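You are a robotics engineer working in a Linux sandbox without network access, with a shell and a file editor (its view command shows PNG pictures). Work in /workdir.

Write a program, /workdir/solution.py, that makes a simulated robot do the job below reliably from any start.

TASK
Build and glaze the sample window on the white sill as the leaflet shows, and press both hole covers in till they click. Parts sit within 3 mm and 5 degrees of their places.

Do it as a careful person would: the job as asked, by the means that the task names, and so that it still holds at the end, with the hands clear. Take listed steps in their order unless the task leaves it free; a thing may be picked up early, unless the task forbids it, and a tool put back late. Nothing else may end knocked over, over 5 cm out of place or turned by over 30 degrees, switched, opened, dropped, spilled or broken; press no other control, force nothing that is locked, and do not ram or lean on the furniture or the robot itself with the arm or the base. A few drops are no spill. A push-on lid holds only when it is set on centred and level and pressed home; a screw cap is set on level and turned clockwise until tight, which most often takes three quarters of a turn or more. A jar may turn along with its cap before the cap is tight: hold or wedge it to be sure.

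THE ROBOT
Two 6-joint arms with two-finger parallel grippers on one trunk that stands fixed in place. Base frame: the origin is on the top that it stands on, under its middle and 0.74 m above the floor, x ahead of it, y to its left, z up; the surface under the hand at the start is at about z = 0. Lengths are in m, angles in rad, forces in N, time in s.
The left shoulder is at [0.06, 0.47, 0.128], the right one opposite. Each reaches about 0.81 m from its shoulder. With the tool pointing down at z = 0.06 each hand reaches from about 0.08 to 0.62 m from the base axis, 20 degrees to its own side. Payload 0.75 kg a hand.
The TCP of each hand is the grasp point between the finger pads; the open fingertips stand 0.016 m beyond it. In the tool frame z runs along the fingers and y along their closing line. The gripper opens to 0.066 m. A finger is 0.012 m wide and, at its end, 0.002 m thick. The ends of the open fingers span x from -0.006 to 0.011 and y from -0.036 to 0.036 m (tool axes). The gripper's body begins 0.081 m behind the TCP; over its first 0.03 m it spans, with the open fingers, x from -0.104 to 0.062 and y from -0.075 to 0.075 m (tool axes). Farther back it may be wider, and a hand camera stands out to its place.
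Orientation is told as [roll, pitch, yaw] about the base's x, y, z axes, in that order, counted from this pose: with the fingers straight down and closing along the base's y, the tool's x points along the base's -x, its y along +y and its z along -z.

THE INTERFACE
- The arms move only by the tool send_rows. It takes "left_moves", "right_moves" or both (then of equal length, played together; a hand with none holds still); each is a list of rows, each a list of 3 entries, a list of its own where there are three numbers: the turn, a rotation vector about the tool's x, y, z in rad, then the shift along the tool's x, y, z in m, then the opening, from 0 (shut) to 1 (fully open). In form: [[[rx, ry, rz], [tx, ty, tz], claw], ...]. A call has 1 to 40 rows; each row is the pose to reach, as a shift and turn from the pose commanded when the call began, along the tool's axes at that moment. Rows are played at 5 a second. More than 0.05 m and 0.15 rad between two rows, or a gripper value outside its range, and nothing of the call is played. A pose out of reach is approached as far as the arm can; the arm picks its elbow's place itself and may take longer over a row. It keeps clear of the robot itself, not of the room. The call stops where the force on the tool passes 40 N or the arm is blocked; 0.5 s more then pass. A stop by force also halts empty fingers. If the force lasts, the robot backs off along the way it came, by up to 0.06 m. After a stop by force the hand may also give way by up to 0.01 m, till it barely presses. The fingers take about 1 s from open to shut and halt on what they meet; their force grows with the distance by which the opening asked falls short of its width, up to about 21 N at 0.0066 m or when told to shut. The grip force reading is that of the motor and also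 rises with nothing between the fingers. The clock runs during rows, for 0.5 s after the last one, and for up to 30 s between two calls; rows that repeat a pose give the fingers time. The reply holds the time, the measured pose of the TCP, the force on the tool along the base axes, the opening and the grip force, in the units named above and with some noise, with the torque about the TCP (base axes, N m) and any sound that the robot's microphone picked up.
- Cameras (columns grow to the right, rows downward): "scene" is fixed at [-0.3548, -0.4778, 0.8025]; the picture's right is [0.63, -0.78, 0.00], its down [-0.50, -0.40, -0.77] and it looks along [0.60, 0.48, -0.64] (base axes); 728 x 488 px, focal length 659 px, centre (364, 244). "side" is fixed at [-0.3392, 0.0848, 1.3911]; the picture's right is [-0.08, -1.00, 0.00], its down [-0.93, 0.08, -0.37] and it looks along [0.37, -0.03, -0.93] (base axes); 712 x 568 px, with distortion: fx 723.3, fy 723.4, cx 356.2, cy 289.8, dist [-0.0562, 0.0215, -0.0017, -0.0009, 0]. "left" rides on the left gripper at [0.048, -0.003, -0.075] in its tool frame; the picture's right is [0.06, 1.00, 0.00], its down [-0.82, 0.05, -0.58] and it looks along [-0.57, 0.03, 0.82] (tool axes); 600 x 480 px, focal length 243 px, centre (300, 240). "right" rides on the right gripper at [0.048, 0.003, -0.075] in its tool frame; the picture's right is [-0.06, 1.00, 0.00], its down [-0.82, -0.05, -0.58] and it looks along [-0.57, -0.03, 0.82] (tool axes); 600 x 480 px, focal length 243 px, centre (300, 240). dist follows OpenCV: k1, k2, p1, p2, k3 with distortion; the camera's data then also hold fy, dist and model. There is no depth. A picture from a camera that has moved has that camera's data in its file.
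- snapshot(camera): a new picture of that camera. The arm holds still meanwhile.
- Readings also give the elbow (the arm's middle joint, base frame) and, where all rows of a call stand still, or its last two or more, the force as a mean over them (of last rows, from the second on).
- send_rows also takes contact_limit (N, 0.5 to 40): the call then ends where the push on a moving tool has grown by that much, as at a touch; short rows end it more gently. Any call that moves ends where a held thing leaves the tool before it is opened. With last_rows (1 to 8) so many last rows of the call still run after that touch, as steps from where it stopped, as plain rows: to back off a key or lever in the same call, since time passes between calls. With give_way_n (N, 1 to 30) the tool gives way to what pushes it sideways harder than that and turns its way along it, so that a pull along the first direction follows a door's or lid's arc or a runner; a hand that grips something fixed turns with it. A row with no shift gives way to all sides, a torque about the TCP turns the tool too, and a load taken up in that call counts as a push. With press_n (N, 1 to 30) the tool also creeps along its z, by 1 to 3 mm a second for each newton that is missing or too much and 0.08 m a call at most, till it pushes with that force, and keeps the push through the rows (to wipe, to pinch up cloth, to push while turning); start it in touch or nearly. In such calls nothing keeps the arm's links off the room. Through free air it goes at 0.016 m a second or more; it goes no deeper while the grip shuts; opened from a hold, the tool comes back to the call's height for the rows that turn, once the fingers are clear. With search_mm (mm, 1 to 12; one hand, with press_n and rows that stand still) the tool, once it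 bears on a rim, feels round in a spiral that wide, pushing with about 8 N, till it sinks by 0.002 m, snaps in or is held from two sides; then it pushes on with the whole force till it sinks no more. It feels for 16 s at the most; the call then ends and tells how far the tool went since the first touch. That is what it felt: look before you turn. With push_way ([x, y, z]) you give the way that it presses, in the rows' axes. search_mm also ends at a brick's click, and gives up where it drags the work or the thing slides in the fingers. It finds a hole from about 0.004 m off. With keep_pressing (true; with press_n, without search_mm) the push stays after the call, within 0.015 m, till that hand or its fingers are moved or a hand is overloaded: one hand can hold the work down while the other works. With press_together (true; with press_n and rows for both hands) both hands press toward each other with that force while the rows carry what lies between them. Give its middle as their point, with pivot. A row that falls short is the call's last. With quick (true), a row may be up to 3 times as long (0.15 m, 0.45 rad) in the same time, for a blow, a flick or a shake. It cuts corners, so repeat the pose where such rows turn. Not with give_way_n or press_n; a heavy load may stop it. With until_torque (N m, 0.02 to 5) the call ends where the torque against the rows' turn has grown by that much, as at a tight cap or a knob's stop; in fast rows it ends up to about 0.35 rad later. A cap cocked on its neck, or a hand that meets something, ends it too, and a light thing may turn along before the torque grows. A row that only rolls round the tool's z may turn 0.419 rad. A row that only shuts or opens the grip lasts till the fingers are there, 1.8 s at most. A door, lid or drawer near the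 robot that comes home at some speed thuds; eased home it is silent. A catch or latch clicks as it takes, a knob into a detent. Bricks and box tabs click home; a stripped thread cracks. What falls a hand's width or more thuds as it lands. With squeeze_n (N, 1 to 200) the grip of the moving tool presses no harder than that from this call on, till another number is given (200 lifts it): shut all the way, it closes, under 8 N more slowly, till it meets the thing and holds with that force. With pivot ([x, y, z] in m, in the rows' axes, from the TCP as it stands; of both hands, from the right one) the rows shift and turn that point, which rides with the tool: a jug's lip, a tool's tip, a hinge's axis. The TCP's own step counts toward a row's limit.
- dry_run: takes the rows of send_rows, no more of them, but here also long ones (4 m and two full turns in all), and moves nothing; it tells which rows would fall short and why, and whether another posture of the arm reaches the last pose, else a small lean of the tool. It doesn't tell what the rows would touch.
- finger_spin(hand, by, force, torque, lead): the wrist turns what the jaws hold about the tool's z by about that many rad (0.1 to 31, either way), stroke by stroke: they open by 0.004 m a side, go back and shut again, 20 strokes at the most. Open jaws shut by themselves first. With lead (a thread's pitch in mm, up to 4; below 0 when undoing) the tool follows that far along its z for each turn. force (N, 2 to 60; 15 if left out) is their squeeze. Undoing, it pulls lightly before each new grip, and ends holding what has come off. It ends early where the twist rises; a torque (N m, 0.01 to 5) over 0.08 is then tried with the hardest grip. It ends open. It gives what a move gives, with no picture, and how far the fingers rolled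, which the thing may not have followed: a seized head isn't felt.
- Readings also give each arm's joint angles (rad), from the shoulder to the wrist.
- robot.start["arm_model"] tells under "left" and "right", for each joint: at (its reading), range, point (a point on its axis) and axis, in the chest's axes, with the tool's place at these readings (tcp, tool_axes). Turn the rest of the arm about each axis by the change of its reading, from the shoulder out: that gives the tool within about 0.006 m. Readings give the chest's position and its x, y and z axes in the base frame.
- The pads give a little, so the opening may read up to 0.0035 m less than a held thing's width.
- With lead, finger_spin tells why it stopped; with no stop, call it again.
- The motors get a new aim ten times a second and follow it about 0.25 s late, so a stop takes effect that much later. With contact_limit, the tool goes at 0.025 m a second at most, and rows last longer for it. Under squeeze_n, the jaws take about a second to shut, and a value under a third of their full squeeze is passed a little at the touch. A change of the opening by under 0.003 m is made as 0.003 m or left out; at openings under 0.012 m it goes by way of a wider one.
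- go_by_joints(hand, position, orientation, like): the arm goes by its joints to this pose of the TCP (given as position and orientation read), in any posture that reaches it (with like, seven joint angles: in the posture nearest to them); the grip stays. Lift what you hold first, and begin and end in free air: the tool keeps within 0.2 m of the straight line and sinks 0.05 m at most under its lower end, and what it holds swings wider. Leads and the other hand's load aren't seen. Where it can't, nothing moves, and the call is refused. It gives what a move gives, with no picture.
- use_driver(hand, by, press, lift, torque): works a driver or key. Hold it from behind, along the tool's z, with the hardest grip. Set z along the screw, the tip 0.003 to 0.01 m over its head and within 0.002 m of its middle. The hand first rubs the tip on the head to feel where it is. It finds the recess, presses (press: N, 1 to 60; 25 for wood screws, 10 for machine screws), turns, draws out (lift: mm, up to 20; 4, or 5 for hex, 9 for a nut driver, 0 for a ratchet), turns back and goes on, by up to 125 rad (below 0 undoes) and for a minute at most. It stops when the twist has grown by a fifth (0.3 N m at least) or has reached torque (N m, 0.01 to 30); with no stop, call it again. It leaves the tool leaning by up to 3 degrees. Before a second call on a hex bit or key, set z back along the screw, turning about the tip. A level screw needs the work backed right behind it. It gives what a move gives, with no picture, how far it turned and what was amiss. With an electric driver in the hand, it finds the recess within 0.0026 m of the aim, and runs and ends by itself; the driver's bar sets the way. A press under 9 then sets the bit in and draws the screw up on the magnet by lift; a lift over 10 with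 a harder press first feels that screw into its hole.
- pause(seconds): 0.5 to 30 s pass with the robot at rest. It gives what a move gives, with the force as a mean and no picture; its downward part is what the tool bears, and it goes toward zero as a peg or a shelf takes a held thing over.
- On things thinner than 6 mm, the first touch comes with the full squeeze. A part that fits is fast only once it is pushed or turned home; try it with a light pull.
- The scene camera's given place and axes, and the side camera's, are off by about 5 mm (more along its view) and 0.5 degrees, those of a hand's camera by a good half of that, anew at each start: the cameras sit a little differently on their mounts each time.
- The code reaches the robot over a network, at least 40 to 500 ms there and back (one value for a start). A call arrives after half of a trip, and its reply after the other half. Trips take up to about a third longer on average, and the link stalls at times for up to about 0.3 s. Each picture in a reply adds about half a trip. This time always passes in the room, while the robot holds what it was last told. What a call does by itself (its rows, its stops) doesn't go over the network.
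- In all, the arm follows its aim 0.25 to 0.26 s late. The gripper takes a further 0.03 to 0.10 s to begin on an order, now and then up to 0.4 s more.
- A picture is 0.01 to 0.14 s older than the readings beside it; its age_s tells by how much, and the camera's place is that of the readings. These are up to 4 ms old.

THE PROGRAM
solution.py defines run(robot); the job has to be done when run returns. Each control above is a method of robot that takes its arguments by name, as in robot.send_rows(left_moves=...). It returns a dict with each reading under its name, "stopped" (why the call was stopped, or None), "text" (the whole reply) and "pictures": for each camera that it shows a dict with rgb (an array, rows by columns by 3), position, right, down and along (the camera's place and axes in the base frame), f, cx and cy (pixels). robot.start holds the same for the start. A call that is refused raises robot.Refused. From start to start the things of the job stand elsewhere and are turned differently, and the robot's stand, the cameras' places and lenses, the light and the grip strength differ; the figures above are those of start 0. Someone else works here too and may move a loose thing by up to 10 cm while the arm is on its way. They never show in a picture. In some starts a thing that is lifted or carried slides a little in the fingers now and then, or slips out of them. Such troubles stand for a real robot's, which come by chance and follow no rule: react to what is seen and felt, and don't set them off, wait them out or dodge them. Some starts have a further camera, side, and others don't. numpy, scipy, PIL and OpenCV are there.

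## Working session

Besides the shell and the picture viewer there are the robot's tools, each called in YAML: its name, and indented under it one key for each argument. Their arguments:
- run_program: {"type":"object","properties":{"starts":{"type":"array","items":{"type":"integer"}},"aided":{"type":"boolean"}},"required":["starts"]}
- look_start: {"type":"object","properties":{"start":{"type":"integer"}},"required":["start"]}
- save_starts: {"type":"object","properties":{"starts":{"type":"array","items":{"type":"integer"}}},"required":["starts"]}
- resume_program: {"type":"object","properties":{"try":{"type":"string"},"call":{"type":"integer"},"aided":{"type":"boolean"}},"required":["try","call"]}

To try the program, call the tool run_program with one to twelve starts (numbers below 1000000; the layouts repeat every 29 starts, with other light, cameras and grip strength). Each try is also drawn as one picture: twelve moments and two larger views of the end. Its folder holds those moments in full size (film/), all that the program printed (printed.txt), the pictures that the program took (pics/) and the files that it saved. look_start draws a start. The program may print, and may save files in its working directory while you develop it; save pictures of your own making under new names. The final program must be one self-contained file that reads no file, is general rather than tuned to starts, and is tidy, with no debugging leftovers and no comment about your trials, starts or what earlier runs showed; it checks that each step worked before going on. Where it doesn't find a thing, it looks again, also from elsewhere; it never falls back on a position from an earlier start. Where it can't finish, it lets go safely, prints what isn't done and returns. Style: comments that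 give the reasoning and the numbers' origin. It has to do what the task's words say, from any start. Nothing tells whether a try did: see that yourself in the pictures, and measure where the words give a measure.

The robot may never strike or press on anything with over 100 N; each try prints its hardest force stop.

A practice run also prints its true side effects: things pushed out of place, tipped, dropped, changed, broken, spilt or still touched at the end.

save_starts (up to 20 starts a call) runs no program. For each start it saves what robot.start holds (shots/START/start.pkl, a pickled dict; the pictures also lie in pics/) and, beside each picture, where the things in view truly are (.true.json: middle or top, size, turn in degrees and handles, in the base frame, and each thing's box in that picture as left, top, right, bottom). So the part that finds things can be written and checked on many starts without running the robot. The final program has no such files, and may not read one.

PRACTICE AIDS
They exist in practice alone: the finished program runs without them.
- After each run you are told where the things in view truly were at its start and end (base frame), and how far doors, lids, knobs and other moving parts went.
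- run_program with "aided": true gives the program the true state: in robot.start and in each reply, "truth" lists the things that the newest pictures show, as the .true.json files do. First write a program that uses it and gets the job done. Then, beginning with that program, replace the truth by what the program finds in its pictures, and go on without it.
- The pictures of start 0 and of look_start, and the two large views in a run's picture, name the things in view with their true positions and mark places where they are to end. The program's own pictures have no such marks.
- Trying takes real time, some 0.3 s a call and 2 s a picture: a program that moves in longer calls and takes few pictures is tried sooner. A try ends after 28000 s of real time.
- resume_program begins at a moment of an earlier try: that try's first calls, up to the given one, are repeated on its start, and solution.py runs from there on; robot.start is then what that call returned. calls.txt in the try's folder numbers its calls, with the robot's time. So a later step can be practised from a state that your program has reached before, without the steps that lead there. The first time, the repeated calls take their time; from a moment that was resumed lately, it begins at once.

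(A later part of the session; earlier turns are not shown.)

```bash
cd /workdir; grep -B14 -A5 "TROUBLE" runs/026_start1/spy.txt | cut -c1-190 | sed 's/held window/h/'; echo; grep -B12 -A2 "TROUBLE" runs/026_start11/spy.txt | cut -c1-190 | sed 's/held window/h/'; echo;  sed -n '/PLAN setting block 4/,$p' runs/026_start12/spy.txt | cut -c1-190 | sed 's/held window/h/' | head -60
```

```text
  440 l dz -10.2 miss [0.9 -0.3 1.3] rot [-0.3 0.0 0.0] Fz 4  
  441 _loose hole c 0.72/30 [-0.4 -0.1 -0.7 0.0 0.0 -0.2] 
  443 grip 0.0 -> 19.6 moved [-0.1 0.2 -0.2] 
  444 l dz 15.0 miss [0.3 0.1 1.1] rot [0.1 0.0 0.0] Fz -6  
  445 l to [337. 193. 223.]  
  446 h 0.81/411 [-0.4 1.6 -0.1] hole c 0.81/21 [0.1 -0.1 1.9 0.0 -0.3 0.0] slid [-0.4 1.8 -0.3] AT [-1.6 -3.8 36.7 0.0 -0.0 -0.3] TRUE [-2 -1 39] t0
  447 l dz -17.8 miss [0.5 0.0 -0.3] rot [-0.1 -0.4 0.0] Fz 3  
  448 h 0.64/280 [-0.4 0.5 -2.0] hole c 0.97/25 [-0.3 0.0 1.2 -0.0 -0.8 0.0] slid [-0.5 1.1 -0.8] AT [0.1 0.7 19.5 -0.5 1.3 0.3] TRUE [ 1  2 21] t0
  449 l dz -8.5 miss [0.9 -0.4 1.4] rot [-0.2 -0.1 0.0] Fz 4  
  450 l dz -14.4 miss [2.5 -1.2 6.0] rot [-0.3 -0.6 0.0] Fz 14  
  451 h 0.88/160 [0.9 1.0 1.0] hole c 0.98/26 [-0.0 0.1 -0.2 0.0 -0.1 0.0] slid [0.0 -0.2 -0.1] AT [1.1 -1.7 1.2 0.0 -1.3 0.0] TRUE [2 0 6] t2
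  453 grip 32.6 -> 32.6 moved [-1.1 0.3 -0.0] 
  454 l dz 43.1 miss [-0.7 -0.3 -2.2] rot [0.2 0.3 -0.2] Fz -6  
  455 seated window 0.80/194 [-0.5 -1.0 0.9] hole c 0.22/8 [-0.6 0.3 0.6 -0.1 -0.2 0.0] 
455 TROUBLE the left hole cover does not show in its place
  truth [0.339, 0.198, 0.171] yaw -141.0 tilt 26 [0.158, 0.185]
  truth [0.474, -0.071, 0.008] yaw 98.0 tilt 0 [0.0, 0.016]
  456 l to [305. 246. 175.]  
  458 l to [292. 239. 173.]  
  460 l to [281. 252. 163.]  

  67 r to [342.  90. 114.]  
  68 h 0.83/430 [-1.3 -0.3 -0.2] spigot 0.77/62 [0.5 -0.0 0.2 0.0 1.1 0.1] slid [0.4 0.4 1.1] AT [4.3 1.0 58.0 1.8 -0.5 -0.1] TRUE [ 6  1 56] t1
  69 r dz -25.0 miss [0.3 -1.9 -3.9] rot [-0.5 0.2 -0.0] Fz -1  
  70 h 0.81/437 [-1.0 -0.2 -0.3] spigot 0.70/60 [1.5 -0.1 2.8 0.0 2.9 0.1] slid [1.9 -1.6 2.9] AT [-0.0 0.6 31.5 2.5 0.3 -0.1] TRUE [ 2 -1 27] t2
  71 r dz -6.5 miss [0.2 1.2 0.9] rot [0.2 -0.4 -0.2] Fz -3  
  72 r dz -11.9 miss [-0.3 3.6 3.4] rot [0.8 -0.4 0.1] Fz 4  
  73 h 0.80/403 [-1.1 -0.2 -0.2] spigot 0.65/56 [1.1 -0.0 -0.2 -0.0 2.6 0.1] slid [1.1 0.2 2.6] AT [0.0 5.8 17.6 3.3 -0.5 0.2] TRUE [ 2  2 14] t4
  74 r dz -7.6 miss [-0.1 5.8 6.8] rot [1.1 -0.4 0.2] Fz 0  
  75 h 0.80/394 [-0.9 -0.2 0.1] spigot 0.62/57 [0.6 0.2 3.4 -0.0 0.6 0.2] slid [1.0 -1.3 0.6] AT [-0.2 6.6 18.1 1.7 -0.4 0.1] TRUE [ 2  3 13] t6
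  76 r dz 21.9 miss [1.5 0.2 -2.9] rot [-0.5 -0.0 -0.3] Fz -3  
  77 h 0.81/408 [-1.1 -0.3 -0.2] spigot 0.64/52 [-1.5 -0.1 1.7 0.0 -4.5 0.0] slid [-6.8 14.3 8.5] AT [1.4 7.9 22.8 9.7 -0.5 0.0] TRUE [ 3  3 32] t7
  77 r dz 10.2 miss [1.4 7.9 -10.2] rot [9.7 -0.5 0.0] Fz -3  out of reach
77 TROUBLE out of reach
  truth [0.282, -0.396, 0.023] yaw -130.0 tilt 0 [0.0, 0.046]
  truth [0.137, -0.328, 0.023] yaw 169.0 tilt 0 [0.0, 0.046]

303 PLAN setting block 4 right from [425.  85.  10.] tilt -30/-30 w 26 pad [0.0 -5.5 13.0] cost 3.0 direct (1s, t=382)
  304 r to [403.  68.  74.]  
  305 _loose settin 0.73/67 [0.6 0.4 0.2 0.1 -0.0 0.2] 
  306 r dz -29.4 miss [0.2 -0.1 -1.7] rot [0.4 -0.1 -0.1] Fz 1  
  307 r dz -10.4 miss [0.3 -0.1 -1.4] rot [0.2 0.1 -0.2] Fz 2  
  308 r dz -7.3 miss [-0.6 0.5 -0.8] rot [-0.1 0.1 -0.1] Fz 0  
  309 _loose settin 0.68/74 [0.7 1.1 -0.2 0.1 -0.1 0.2] 
  311 grip 0.0 -> 25.2 moved [0.5 0.0 0.0] 
  312 r dz 15.0 miss [0.1 -1.0 -0.7] rot [-0.2 0.1 -0.3] Fz -7  
  313 r to [ 354. -201.  102.]  
  314 h 0.58/645 [-0.2 0.9 0.3] settin 0.60/46 [0.4 -0.0 0.1 -0.1 0.4 0.1] slid [0.4 -0.1 0.4] AT [2.9 2.3 43.3 0.9 -1.8 -0.2] TRUE [ 2  2 44] t2
  315 r dz -25.3 miss [-0.6 0.4 -0.1] rot [0.2 -0.1 0.1] Fz 3  
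  316 h 0.59/590 [-0.1 0.7 0.5] settin 0.84/62 [-1.0 -0.1 -3.5 -0.1 5.7 0.1] slid [1.5 3.2 27.7] AT [5.6 0.7 12.8 0.6 -27.5 -0.1] TRUE [-1  1 18] t0
  317 r dz -2.8 miss [0.6 0.5 0.8] rot [0.1 -0.1 0.0] Fz 0  
  318 r dz -12.8 miss [-0.4 0.5 3.4] rot [0.2 -0.0 -0.2] Fz 10  
  319 h 0.53/404 [0.1 0.8 1.0] settin 0.99/50 [0.0 0.0 0.2 -0.1 0.2 0.0] slid [0.2 0.1 0.2] AT [-0.4 0.3 0.7 0.4 -1.8 -0.3] TRUE [1 1 8] t28
  321 grip 29.7 -> 30.0 moved [-0.0 0.1 0.1] 
  322 r dz 23.9 miss [-15.1 -0.1 -9.4] rot [0.1 0.0 -0.1] Fz 2  out of reach
322 TROUBLE out of reach
  truth [0.341, 0.045, 0.044] yaw 90.0 tilt 0 [0.035, 0.053]
  truth [0.341, -0.028, 0.044] yaw -90.0 tilt 0 [0.035, 0.053]
  truth [0.343, -0.205, 0.052] yaw 89.0 tilt 28 [0.039, 0.065]
  truth [0.341, -0.133, 0.044] yaw -90.0 tilt 0 [0.035, 0.053]
322 PLAN setting block 4 right from [ 343. -202.   46.] tilt -0/-0 w 26 pad [0.0 5.5 13.0] cost 1.4 direct (2s, t=412)
  323 r to [ 347. -203.  100.]  
  324 _loose settin 0.59/63 [-0.9 -1.8 0.3 0.0 0.1 -0.3] 
  325 r dz -15.6 miss [-0.7 0.6 0.4] rot [-0.0 -0.1 0.1] Fz -1  
  326 r dz -14.4 miss [-0.6 -0.1 -0.0] rot [0.1 -0.2 -0.1] Fz 5  
  327 r dz -10.0 miss [-0.8 -0.6 0.5] rot [0.1 -0.2 -0.1] Fz 4  
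  328 _loose settin 0.38/50 [0.9 0.6 -0.3 0.0 -0.1 1.0] 
328 TROUBLE the setting block is not where it was
  truth [0.341, 0.045, 0.044] yaw 90.0 tilt 0 [0.035, 0.053]
  truth [0.341, -0.028, 0.044] yaw -90.0 tilt 0 [0.035, 0.053]
  truth [0.34, -0.206, 0.046] yaw 91.0 tilt 16 [0.035, 0.058]
  truth [0.341, -0.133, 0.044] yaw -90.0 tilt 0 [0.035, 0.053]
  330 r to [ 335. -202.  181.]  
  332 r to [ 336. -206.  186.]  
  334 r to [ 339. -205.  190.]  
335 search 3 views 0s: setting MISSING
  336 r to [ 342. -449.  289.]  
  337 l to [ 291. -115.  159.]  
  339 l to [ 298. -123.  172.]  
  341 l to [ 306. -118.  163.]  
342 search 6 views 0s: setting MISSING
  343 l to [112. 105. 220.]  
  345 l to [ 53. 266. 217.]  
  348 l to [221. 259. 216.]  
  350 l to [414. 137. 217.]  
  352 l to [521. 365. 209.]  
  354 l to [315. 449. 217.]  
  356 l to [365. 360. 216.]  
  358 l to [340. 450. 284.]  
  359 r to [ 108. -102.  219.]  
  361 r to [  47. -231.  212.]  
  364 r to [ 216. -260.  218.]  
  366 r to [ 414. -144.  218.]  
  368 r to [ 518. -369.  212.]  
  370 r to [ 314. -453.  220.]  
  372 r to [ 367. -365.  217.]  
373 search 20 views 0s: setting MISSING
```

```bash
cd /workdir; python - <<'EOF'
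import cv2,numpy as np
def c(r,n,g=1): 
    im=cv2.imread('/workdir/runs/026_start%d/o%03d.jpg'%(r,n))[230:630,400:800]; return (255*(im/255.)**(1/g)).astype(np.uint8)
rows=[[c(12,n,1.5) for n in (309,314,316,319)],[c(11,n) for n in (68,70,73,77)],[c(1,n,1.3) for n in (441,446,448,451)]]
cv2.imwrite('/workdir/v/w.png',np.vstack([np.hstack(r) for r in rows]))
EOF
```

```text
(no output)
```

View /workdir/v/w.png

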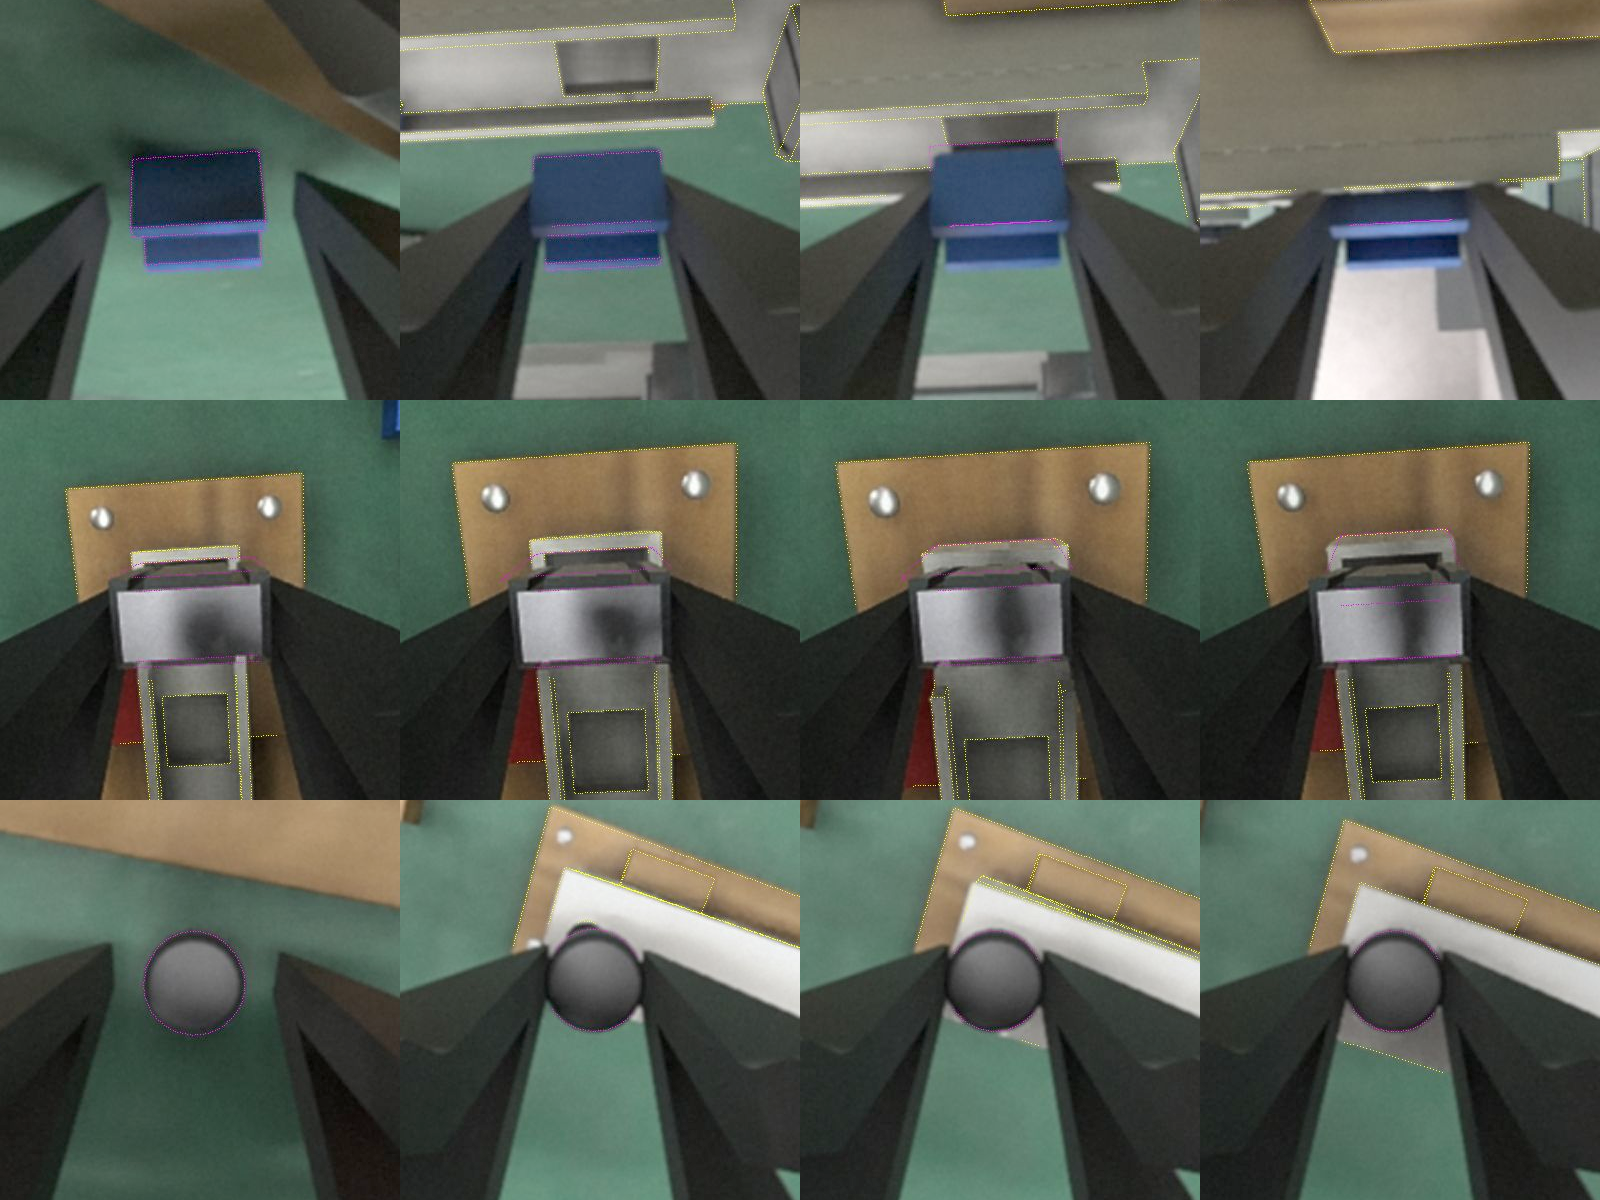

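```bash
cd /workdir && ls && wc -l src/* && cat src/90_hands*
```

```text
__pycache__
a1.py
a2.py
a3.py
b1.py
b1b.py
b2.py
b3.py
b4.py
b5.py
base.py
bund.py
c1.py
cal0.py
cv.py
d1.py
d2.py
d3.py
d4.py
d5.py
dev.py
e1.py
e2.py
e3.py
e4.py
ed.py
ef.py
ex0.py
f1.py
from.json
full.py
g1.py
g2.py
g3.py
g4.py
g5.py
g6.py
g7.py
geo.py
lag.py
lag2.py
lg.py
m1.py
m2.py
mon.py
msill.py
old
p1.py
pics
r1.py
rp.py
runs
shots
show.sh
sillfit.pkl
sillfit2.pkl
sim.py
sm.sh
solution.py
spy.py
src
start0
sv.py
t1.py
t2.py
t3.py
t4.py
t5.py
tr.py
v
w1.py
w2.py
w3.py
w4.py
x1.py
x2.py
x3.py
x4.py
x5.py
x6.py
x7.py
x8.py
x9.py
y1.py
z1.json
z1.py
   150 src/10_geom.py
   257 src/20_shapes.py
   299 src/30_vision.py
   164 src/40_arm.py
   295 src/50_room.py
   108 src/60_calib.py
   190 src/65_find.py
   124 src/70_survey.py
   225 src/80_plan.py
    41 src/85_places.py
   249 src/90_hands.py
    83 src/95_job.py
  2185 total


# ---------------------------------------------------------------------------
# Taking, carrying and seating parts
# ---------------------------------------------------------------------------

TIPS = np.array([3.5, 0, 16.3]) * MM    # the middle of the shut fingertips, in the tool frame


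def offset(pose, goal):
    """By how much pose misses goal: the shift of its origin and the turn, in the base's axes."""
    return np.r_[pose[:3, 3] - goal[:3, 3], to_twist(pose @ inverse(goal))[3:]]


def between_pads(in_hand, grasp):
    """The part's pose in the tool once the pads have centred it and turned it square to them."""
    twist = to_twist(shift(*-PAD) @ in_hand @ grasp @ shift(*PAD)) * [1, 0, 1, 0, 1, 0]
    return shift(*PAD) @ from_twist(twist) @ shift(*-PAD) @ inverse(grasp)


class Hands:
    def __init__(self, room, jig, places):
        self.room, self.jig, self.places = room, jig, places

    def move(self, arm, goal, **options):
        stopped = arm.glide(goal, **options)
        if stopped:
            raise Trouble(stopped)

    def see_loose(self, view, thing, slack):
        """Correct a resting part's pose from a close picture."""
        sights, blockers = [(view, view.pose)], self.opaque(thing)
        reaches = (12, 8, 6, 4, 3, 2) if slack > 3 * MM else (6, 4, 3, 2)
        steps = np.array([[0, 0], [1, 0], [-1, 0], [0, 1], [0, -1]]) * slack
        fit = best_fit((resting_fit(thing.shape, shift(*step) @ thing.pose, sights, slack, reaches, blockers)
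                        for step in steps), 0.65)
        if fit.merit < 0.45:
            thing.lose()
            raise Trouble(f'the {thing.shape.name} is not where it was')
        thing.pose = fit.pose

    def see_window(self, view, near):
        """The correction that brings this picture's arm into line with the sill, near that point."""
        room = self.room
        built = joined([(JIG, np.eye(4))] + [(p.shape, p.pose) for p in self.places if p.thing])
        blockers = [(a.holding.shape, a.pose() @ a.holding.in_hand) for a in room.arms if a.holding]
        blockers += self.opaque(*[thing for thing in room.things if thing.fixed])
        fit = fit_edges(built, self.jig.pose, [(view, view.pose)], shift(*near),
                        [3 * MM, 3 * MM, 2 * MM, 0.01, 0.01, 0.01], (8, 6, 4, 3, 2), blockers)
        return self.jig.pose @ inverse(fit.pose) if fit.merit > 0.4 else np.eye(4)

    def sights(self, arm, near, watched):
        """New pictures with their cameras' poses, brought into line with the sill near that point.
        A watching hand sees what the working one can't: how far a long part, which that one's
        camera sees end on, sticks out each way."""
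        views = [arm.look()] + [self.room.other(arm).look() for _ in range(watched)]
        for view in views:
            view.blockers = [self.room.hand(self.room.other(view.arm))]
        return [(view, view.pose if near is None else self.see_window(view, near) @ view.pose) for view in views]

    def opaque(self, *but):
        return [(shape, pose) for shape, pose in self.room.blockers(*but) if shape not in PANES]

    def see_held(self, arm, near=None, watched=False, headroom=1.0):
        """Correct the pose of a part in the hand, where it may have slid down by up to headroom,
        been pushed up or swung between the pads. Tells the correction for the arm near that
        point of the window."""
        thing, sights = arm.holding, self.sights(arm, near, watched)
        tool, blockers = sights[0][1] @ inverse(arm.mount), self.opaque(thing)
        pads = tool @ shift(*PAD)
        pads = pads @ turn(1, np.arctan2(-pads[2, 0], -pads[2, 2]))     # z as nearly down as the pads allow
        square = inverse(pads) @ tool @ between_pads(thing.in_hand, thing.grasp)
        # One camera's depth is 2 mm unsure, and must not pass for a slide to the side.
        sigma = [(2 if watched else 0.7) * MM, 0.5 * MM, 2 * MM, 0.007, 0.04, 0.01]

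        def fits(slides, swings):
            for slide, swing in itertools.product(slides, swings):
                start = pads @ shift(z=slide * MM) @ turn(1, swing * DEG) @ square
                yield fit_edges(thing.shape, start, sights, pads, sigma, (10, 7, 5, 3, 2), blockers)

        def merit(fit):
            """A slide is rare, so it has to fit clearly better; and the pads must still be on the part."""
            moved = to_twist(inverse(pads) @ fit.pose @ inverse(square))
            off_part = box_distance(apply(inverse(fit.pose), pads[None, :3, 3]), thing.shape.bulk)
            if moved[2] > headroom or off_part > 9 * MM:
                return 0
            return fit.merit - 0.05 * (norm(moved[:3]) > 3 * MM or abs(moved[4]) > 4 * DEG)

        fit, score = best_of(fits((0, 5, 10, 15, 20, -5, -10), [0]), merit, 0.75)
        if score < 0.58:
            fit, score = best_of([fit, *fits((0, 7, 14, -7, -15), (-6, 6, -13, 13, -22, 22))], merit)
        if score < 0.38:
            raise Trouble(f'the {thing.shape.name} does not show in the hand as it should')
        thing.in_hand = inverse(tool) @ fit.pose
        return sights[0][1] @ inverse(sights[0][0].pose)

    def take(self, carry):
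        """Tells whether the part was taken; it isn't if it stands otherwise than the plan supposed."""
        room, arm, thing = self.room, carry.arm, carry.thing
        thing.pose = carry.start
        room.park(room.other(arm))
        arm.opening = carry.width + SPARE
        room.travel(arm, arm.solve(thing.pose @ carry.grasp @ shift(z=-BACK_OFF)))
        self.see_loose(arm.look(), thing, 6 * MM)
        if thing.shape is COVER and abs(thing.pose[2, 2]) > 0.9:    # round, so its turn means nothing
            thing.pose = shift(*(thing.pose - carry.start)[:3, 3]) @ carry.start
        moved = offset(thing.pose, carry.start)
        if norm(moved[:3]) > 8 * MM or norm(moved[3:]) > 8 * DEG:
            return False
        for back in (0.024, 0.01, 0.0):
            self.move(arm, thing.pose @ carry.grasp @ shift(z=-back))
        self.see_loose(arm.look(), thing, 2 * MM)
        arm.grip(0)
        # The pads give by up to 3.5 mm.
        if not -3.7 * MM < arm.gap - carry.width < 1.5 * MM:
            raise Trouble(f'the fingers did not close on the {thing.shape.name}')
        arm.holding, thing.grasp = thing, carry.grasp
        thing.in_hand = between_pads(inverse(arm.pose()) @ thing.pose, carry.grasp)
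        self.move(arm, shift(z=carry.rise) @ arm.pose())
        return True

    def let_go(self, arm, spare):
        thing = arm.holding
        thing.pose = arm.pose() @ thing.in_hand
        arm.grip(arm.gap + MM + spare)
        arm.holding = thing.in_hand = None
        self.move(arm, arm.pose() @ shift(z=-BACK_OFF), pace=0.008)

    def over(self, arm, pose, height):
        """The tool's pose that has the held part at that height over pose."""
        return shift(z=height) @ pose @ inverse(arm.holding.in_hand)

    def set_down(self, arm, pose):
        thing = arm.holding
        self.room.travel(arm, arm.solve(self.over(arm, pose, 0.035)))
        try:
            self.see_held(arm)
        except Trouble:
            # If it has slid, it meets the table early, which only pushes it back up.
            thing.in_hand = inverse(thing.grasp)
        for height in (0.018, 0.008):
            self.move(arm, self.over(arm, pose, height), pace=0.008)
        self.move(arm, self.over(arm, pose, -0.001), pace=0.005, free=False)
        self.let_go(arm, SPARE)
        thing.pose = pose
        self.see_loose(arm.look(), thing, 4 * MM)

    def seat(self, arm, seat, place):
        """Lower the held part into its place, looking again at each stage: the arm's errors
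        change with its posture, and the part may slide in the fingers at any time."""
        room, thing, entry = self.room, arm.holding, place.entry
        rim = apply(seat, [0, 0, entry])
        heights = entry + np.array([0.03, 0.02, 0.013])
        hover = max(heights[in_range(arm.solve(self.over(arm, seat, heights)))], default=heights[-1])
        room.travel(arm, arm.solve(self.over(arm, seat, hover)))
        watched = place.watched and room.watch(arm, rim, yaw_of(self.jig.pose), hover)
        pose = seat     # the seat as this arm has to aim for it

        def miss():
            return offset(arm.pose() @ thing.in_hand, pose)

        def look():
            nonlocal pose
            pose = inverse(self.see_held(arm, rim, watched, max(miss()[2], 0) + 3 * MM)) @ seat

        def is_in(height):
            look()
            return miss()[2] < height and norm(miss()[:2]) < 5 * MM and norm(miss()[3:5]) < 3 * DEG

        def insert(aside):
            def lower(height, **options):
                self.move(arm, shift(*aside) @ self.over(arm, pose, height), **options)

            def push(height, harder, past, surely_past):
                """A chamfer takes up to 15 N to guide a part in against the joints' friction."""
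                lower(height, pace=0.005, free=False)
                if is_in(past):
                    return True
                lower(height - harder, pace=0.005, free=False)
                return is_in(surely_past)

            lower(entry + 0.013)
            look()
            lower(entry + 0.005)
            if entry > 0.01 and not push(entry - 0.006, 0.004, entry - 0.003, entry - 0.005):
                return False
            if entry > 0.02:
                lower(0.016, pace=0.008, free=False)
                look()
            # Pushed hard and this near, it is past every rim; a picture's depth is no surer than that.
            return push(-0.002, 0.003, 1.5 * MM, min(4 * MM, entry / 2))

        look()
        # The pads centre the part along their closing line. Across that the picture may be off by
        # more than the chamfers take up (2 mm), so further tries aim to either side.
        across = np.cross(arm.pose()[:3, 1], Z)
        for aside in (0, 0, 1.8, -1.8, 3.5, -3.5):
            if insert(aside * MM * across):
                self.let_go(arm, place.spare)
                return self.check_seated(arm, thing, seat, place, watched)
            self.move(arm, shift(z=min(entry + 0.02, hover) - miss()[2]) @ arm.pose())
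            look()
        raise Trouble(f'the {place.name} does not go in')

    def check_seated(self, arm, thing, seat, place, watched):
        sights = self.sights(arm, apply(seat, [0, 0, place.entry]), watched)
        frame = shift(*apply(seat, thing.shape.middle))
        fit = best_fit((fit_edges(thing.shape, shift(z=up * MM) @ seat, sights, frame,
                                  [0.5 * MM, 0.5 * MM, 2 * MM, 0.01, 0.01, 0.01], (6, 4, 3, 2), self.opaque(thing))
                        for up in (0, 4, 8)), 0.7)
        miss = offset(fit.pose, seat)
        if fit.merit < 0.4:
            thing.lose()
            raise Trouble(f'the {place.name} does not show in its place')
        thing.pose = fit.pose
        if norm(miss[:3]) > 2.7 * MM or norm(miss[3:5]) > 4 * DEG:
            raise Trouble(f'the {place.name} does not sit right')
        thing.pose, thing.fixed, place.thing = seat, True, thing

    def press(self, arm, place):
        """Push a cover home with the shut fingertips, a little harder each time, till it clicks.
        The soft arm presses with about 2 N for each millimetre that it is aimed too deep."""
        link, top = self.room.link, apply(self.jig.pose @ place.pose, [0, 0, COVER_TOP * MM])
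        arm.grip(0)
        aim = apply(inverse(self.see_window(arm.look(), top)), top)
        tool = shift(*(aim - apply(arm.pose(), TIPS))) @ arm.pose()
        for height in (0.018, 0.007):
            self.move(arm, shift(z=height) @ tool)
        for depth in np.arange(0.002, 0.033, 0.003):
            stopped = arm.glide(shift(z=-depth) @ tool, pace=0.005, free=False)
            if stopped or link.clicks > place.clicks_before:
                break
        self.move(arm, shift(z=0.035) @ tool)

    def recover(self, arm):
        """After a step went wrong: end with the hand empty and clear of what it worked on."""
        thing = arm.holding
        if thing and arm.gap < 3 * MM:
            thing.pose = arm.pose() @ thing.in_hand
            thing.lose()
            arm.holding = thing.in_hand = None
        elif thing:
            pose = resting_place(self.room, arm)
            if pose is None:
                raise Hopeless(f'there is no room to set the {thing.shape.name} down')
            self.set_down(arm, pose)
        elif arm.opening == 0 and arm.gap > 3 * MM:
            arm.grip(arm.gap + SPARE)
            arm.glide(arm.pose() @ shift(z=-BACK_OFF))
```

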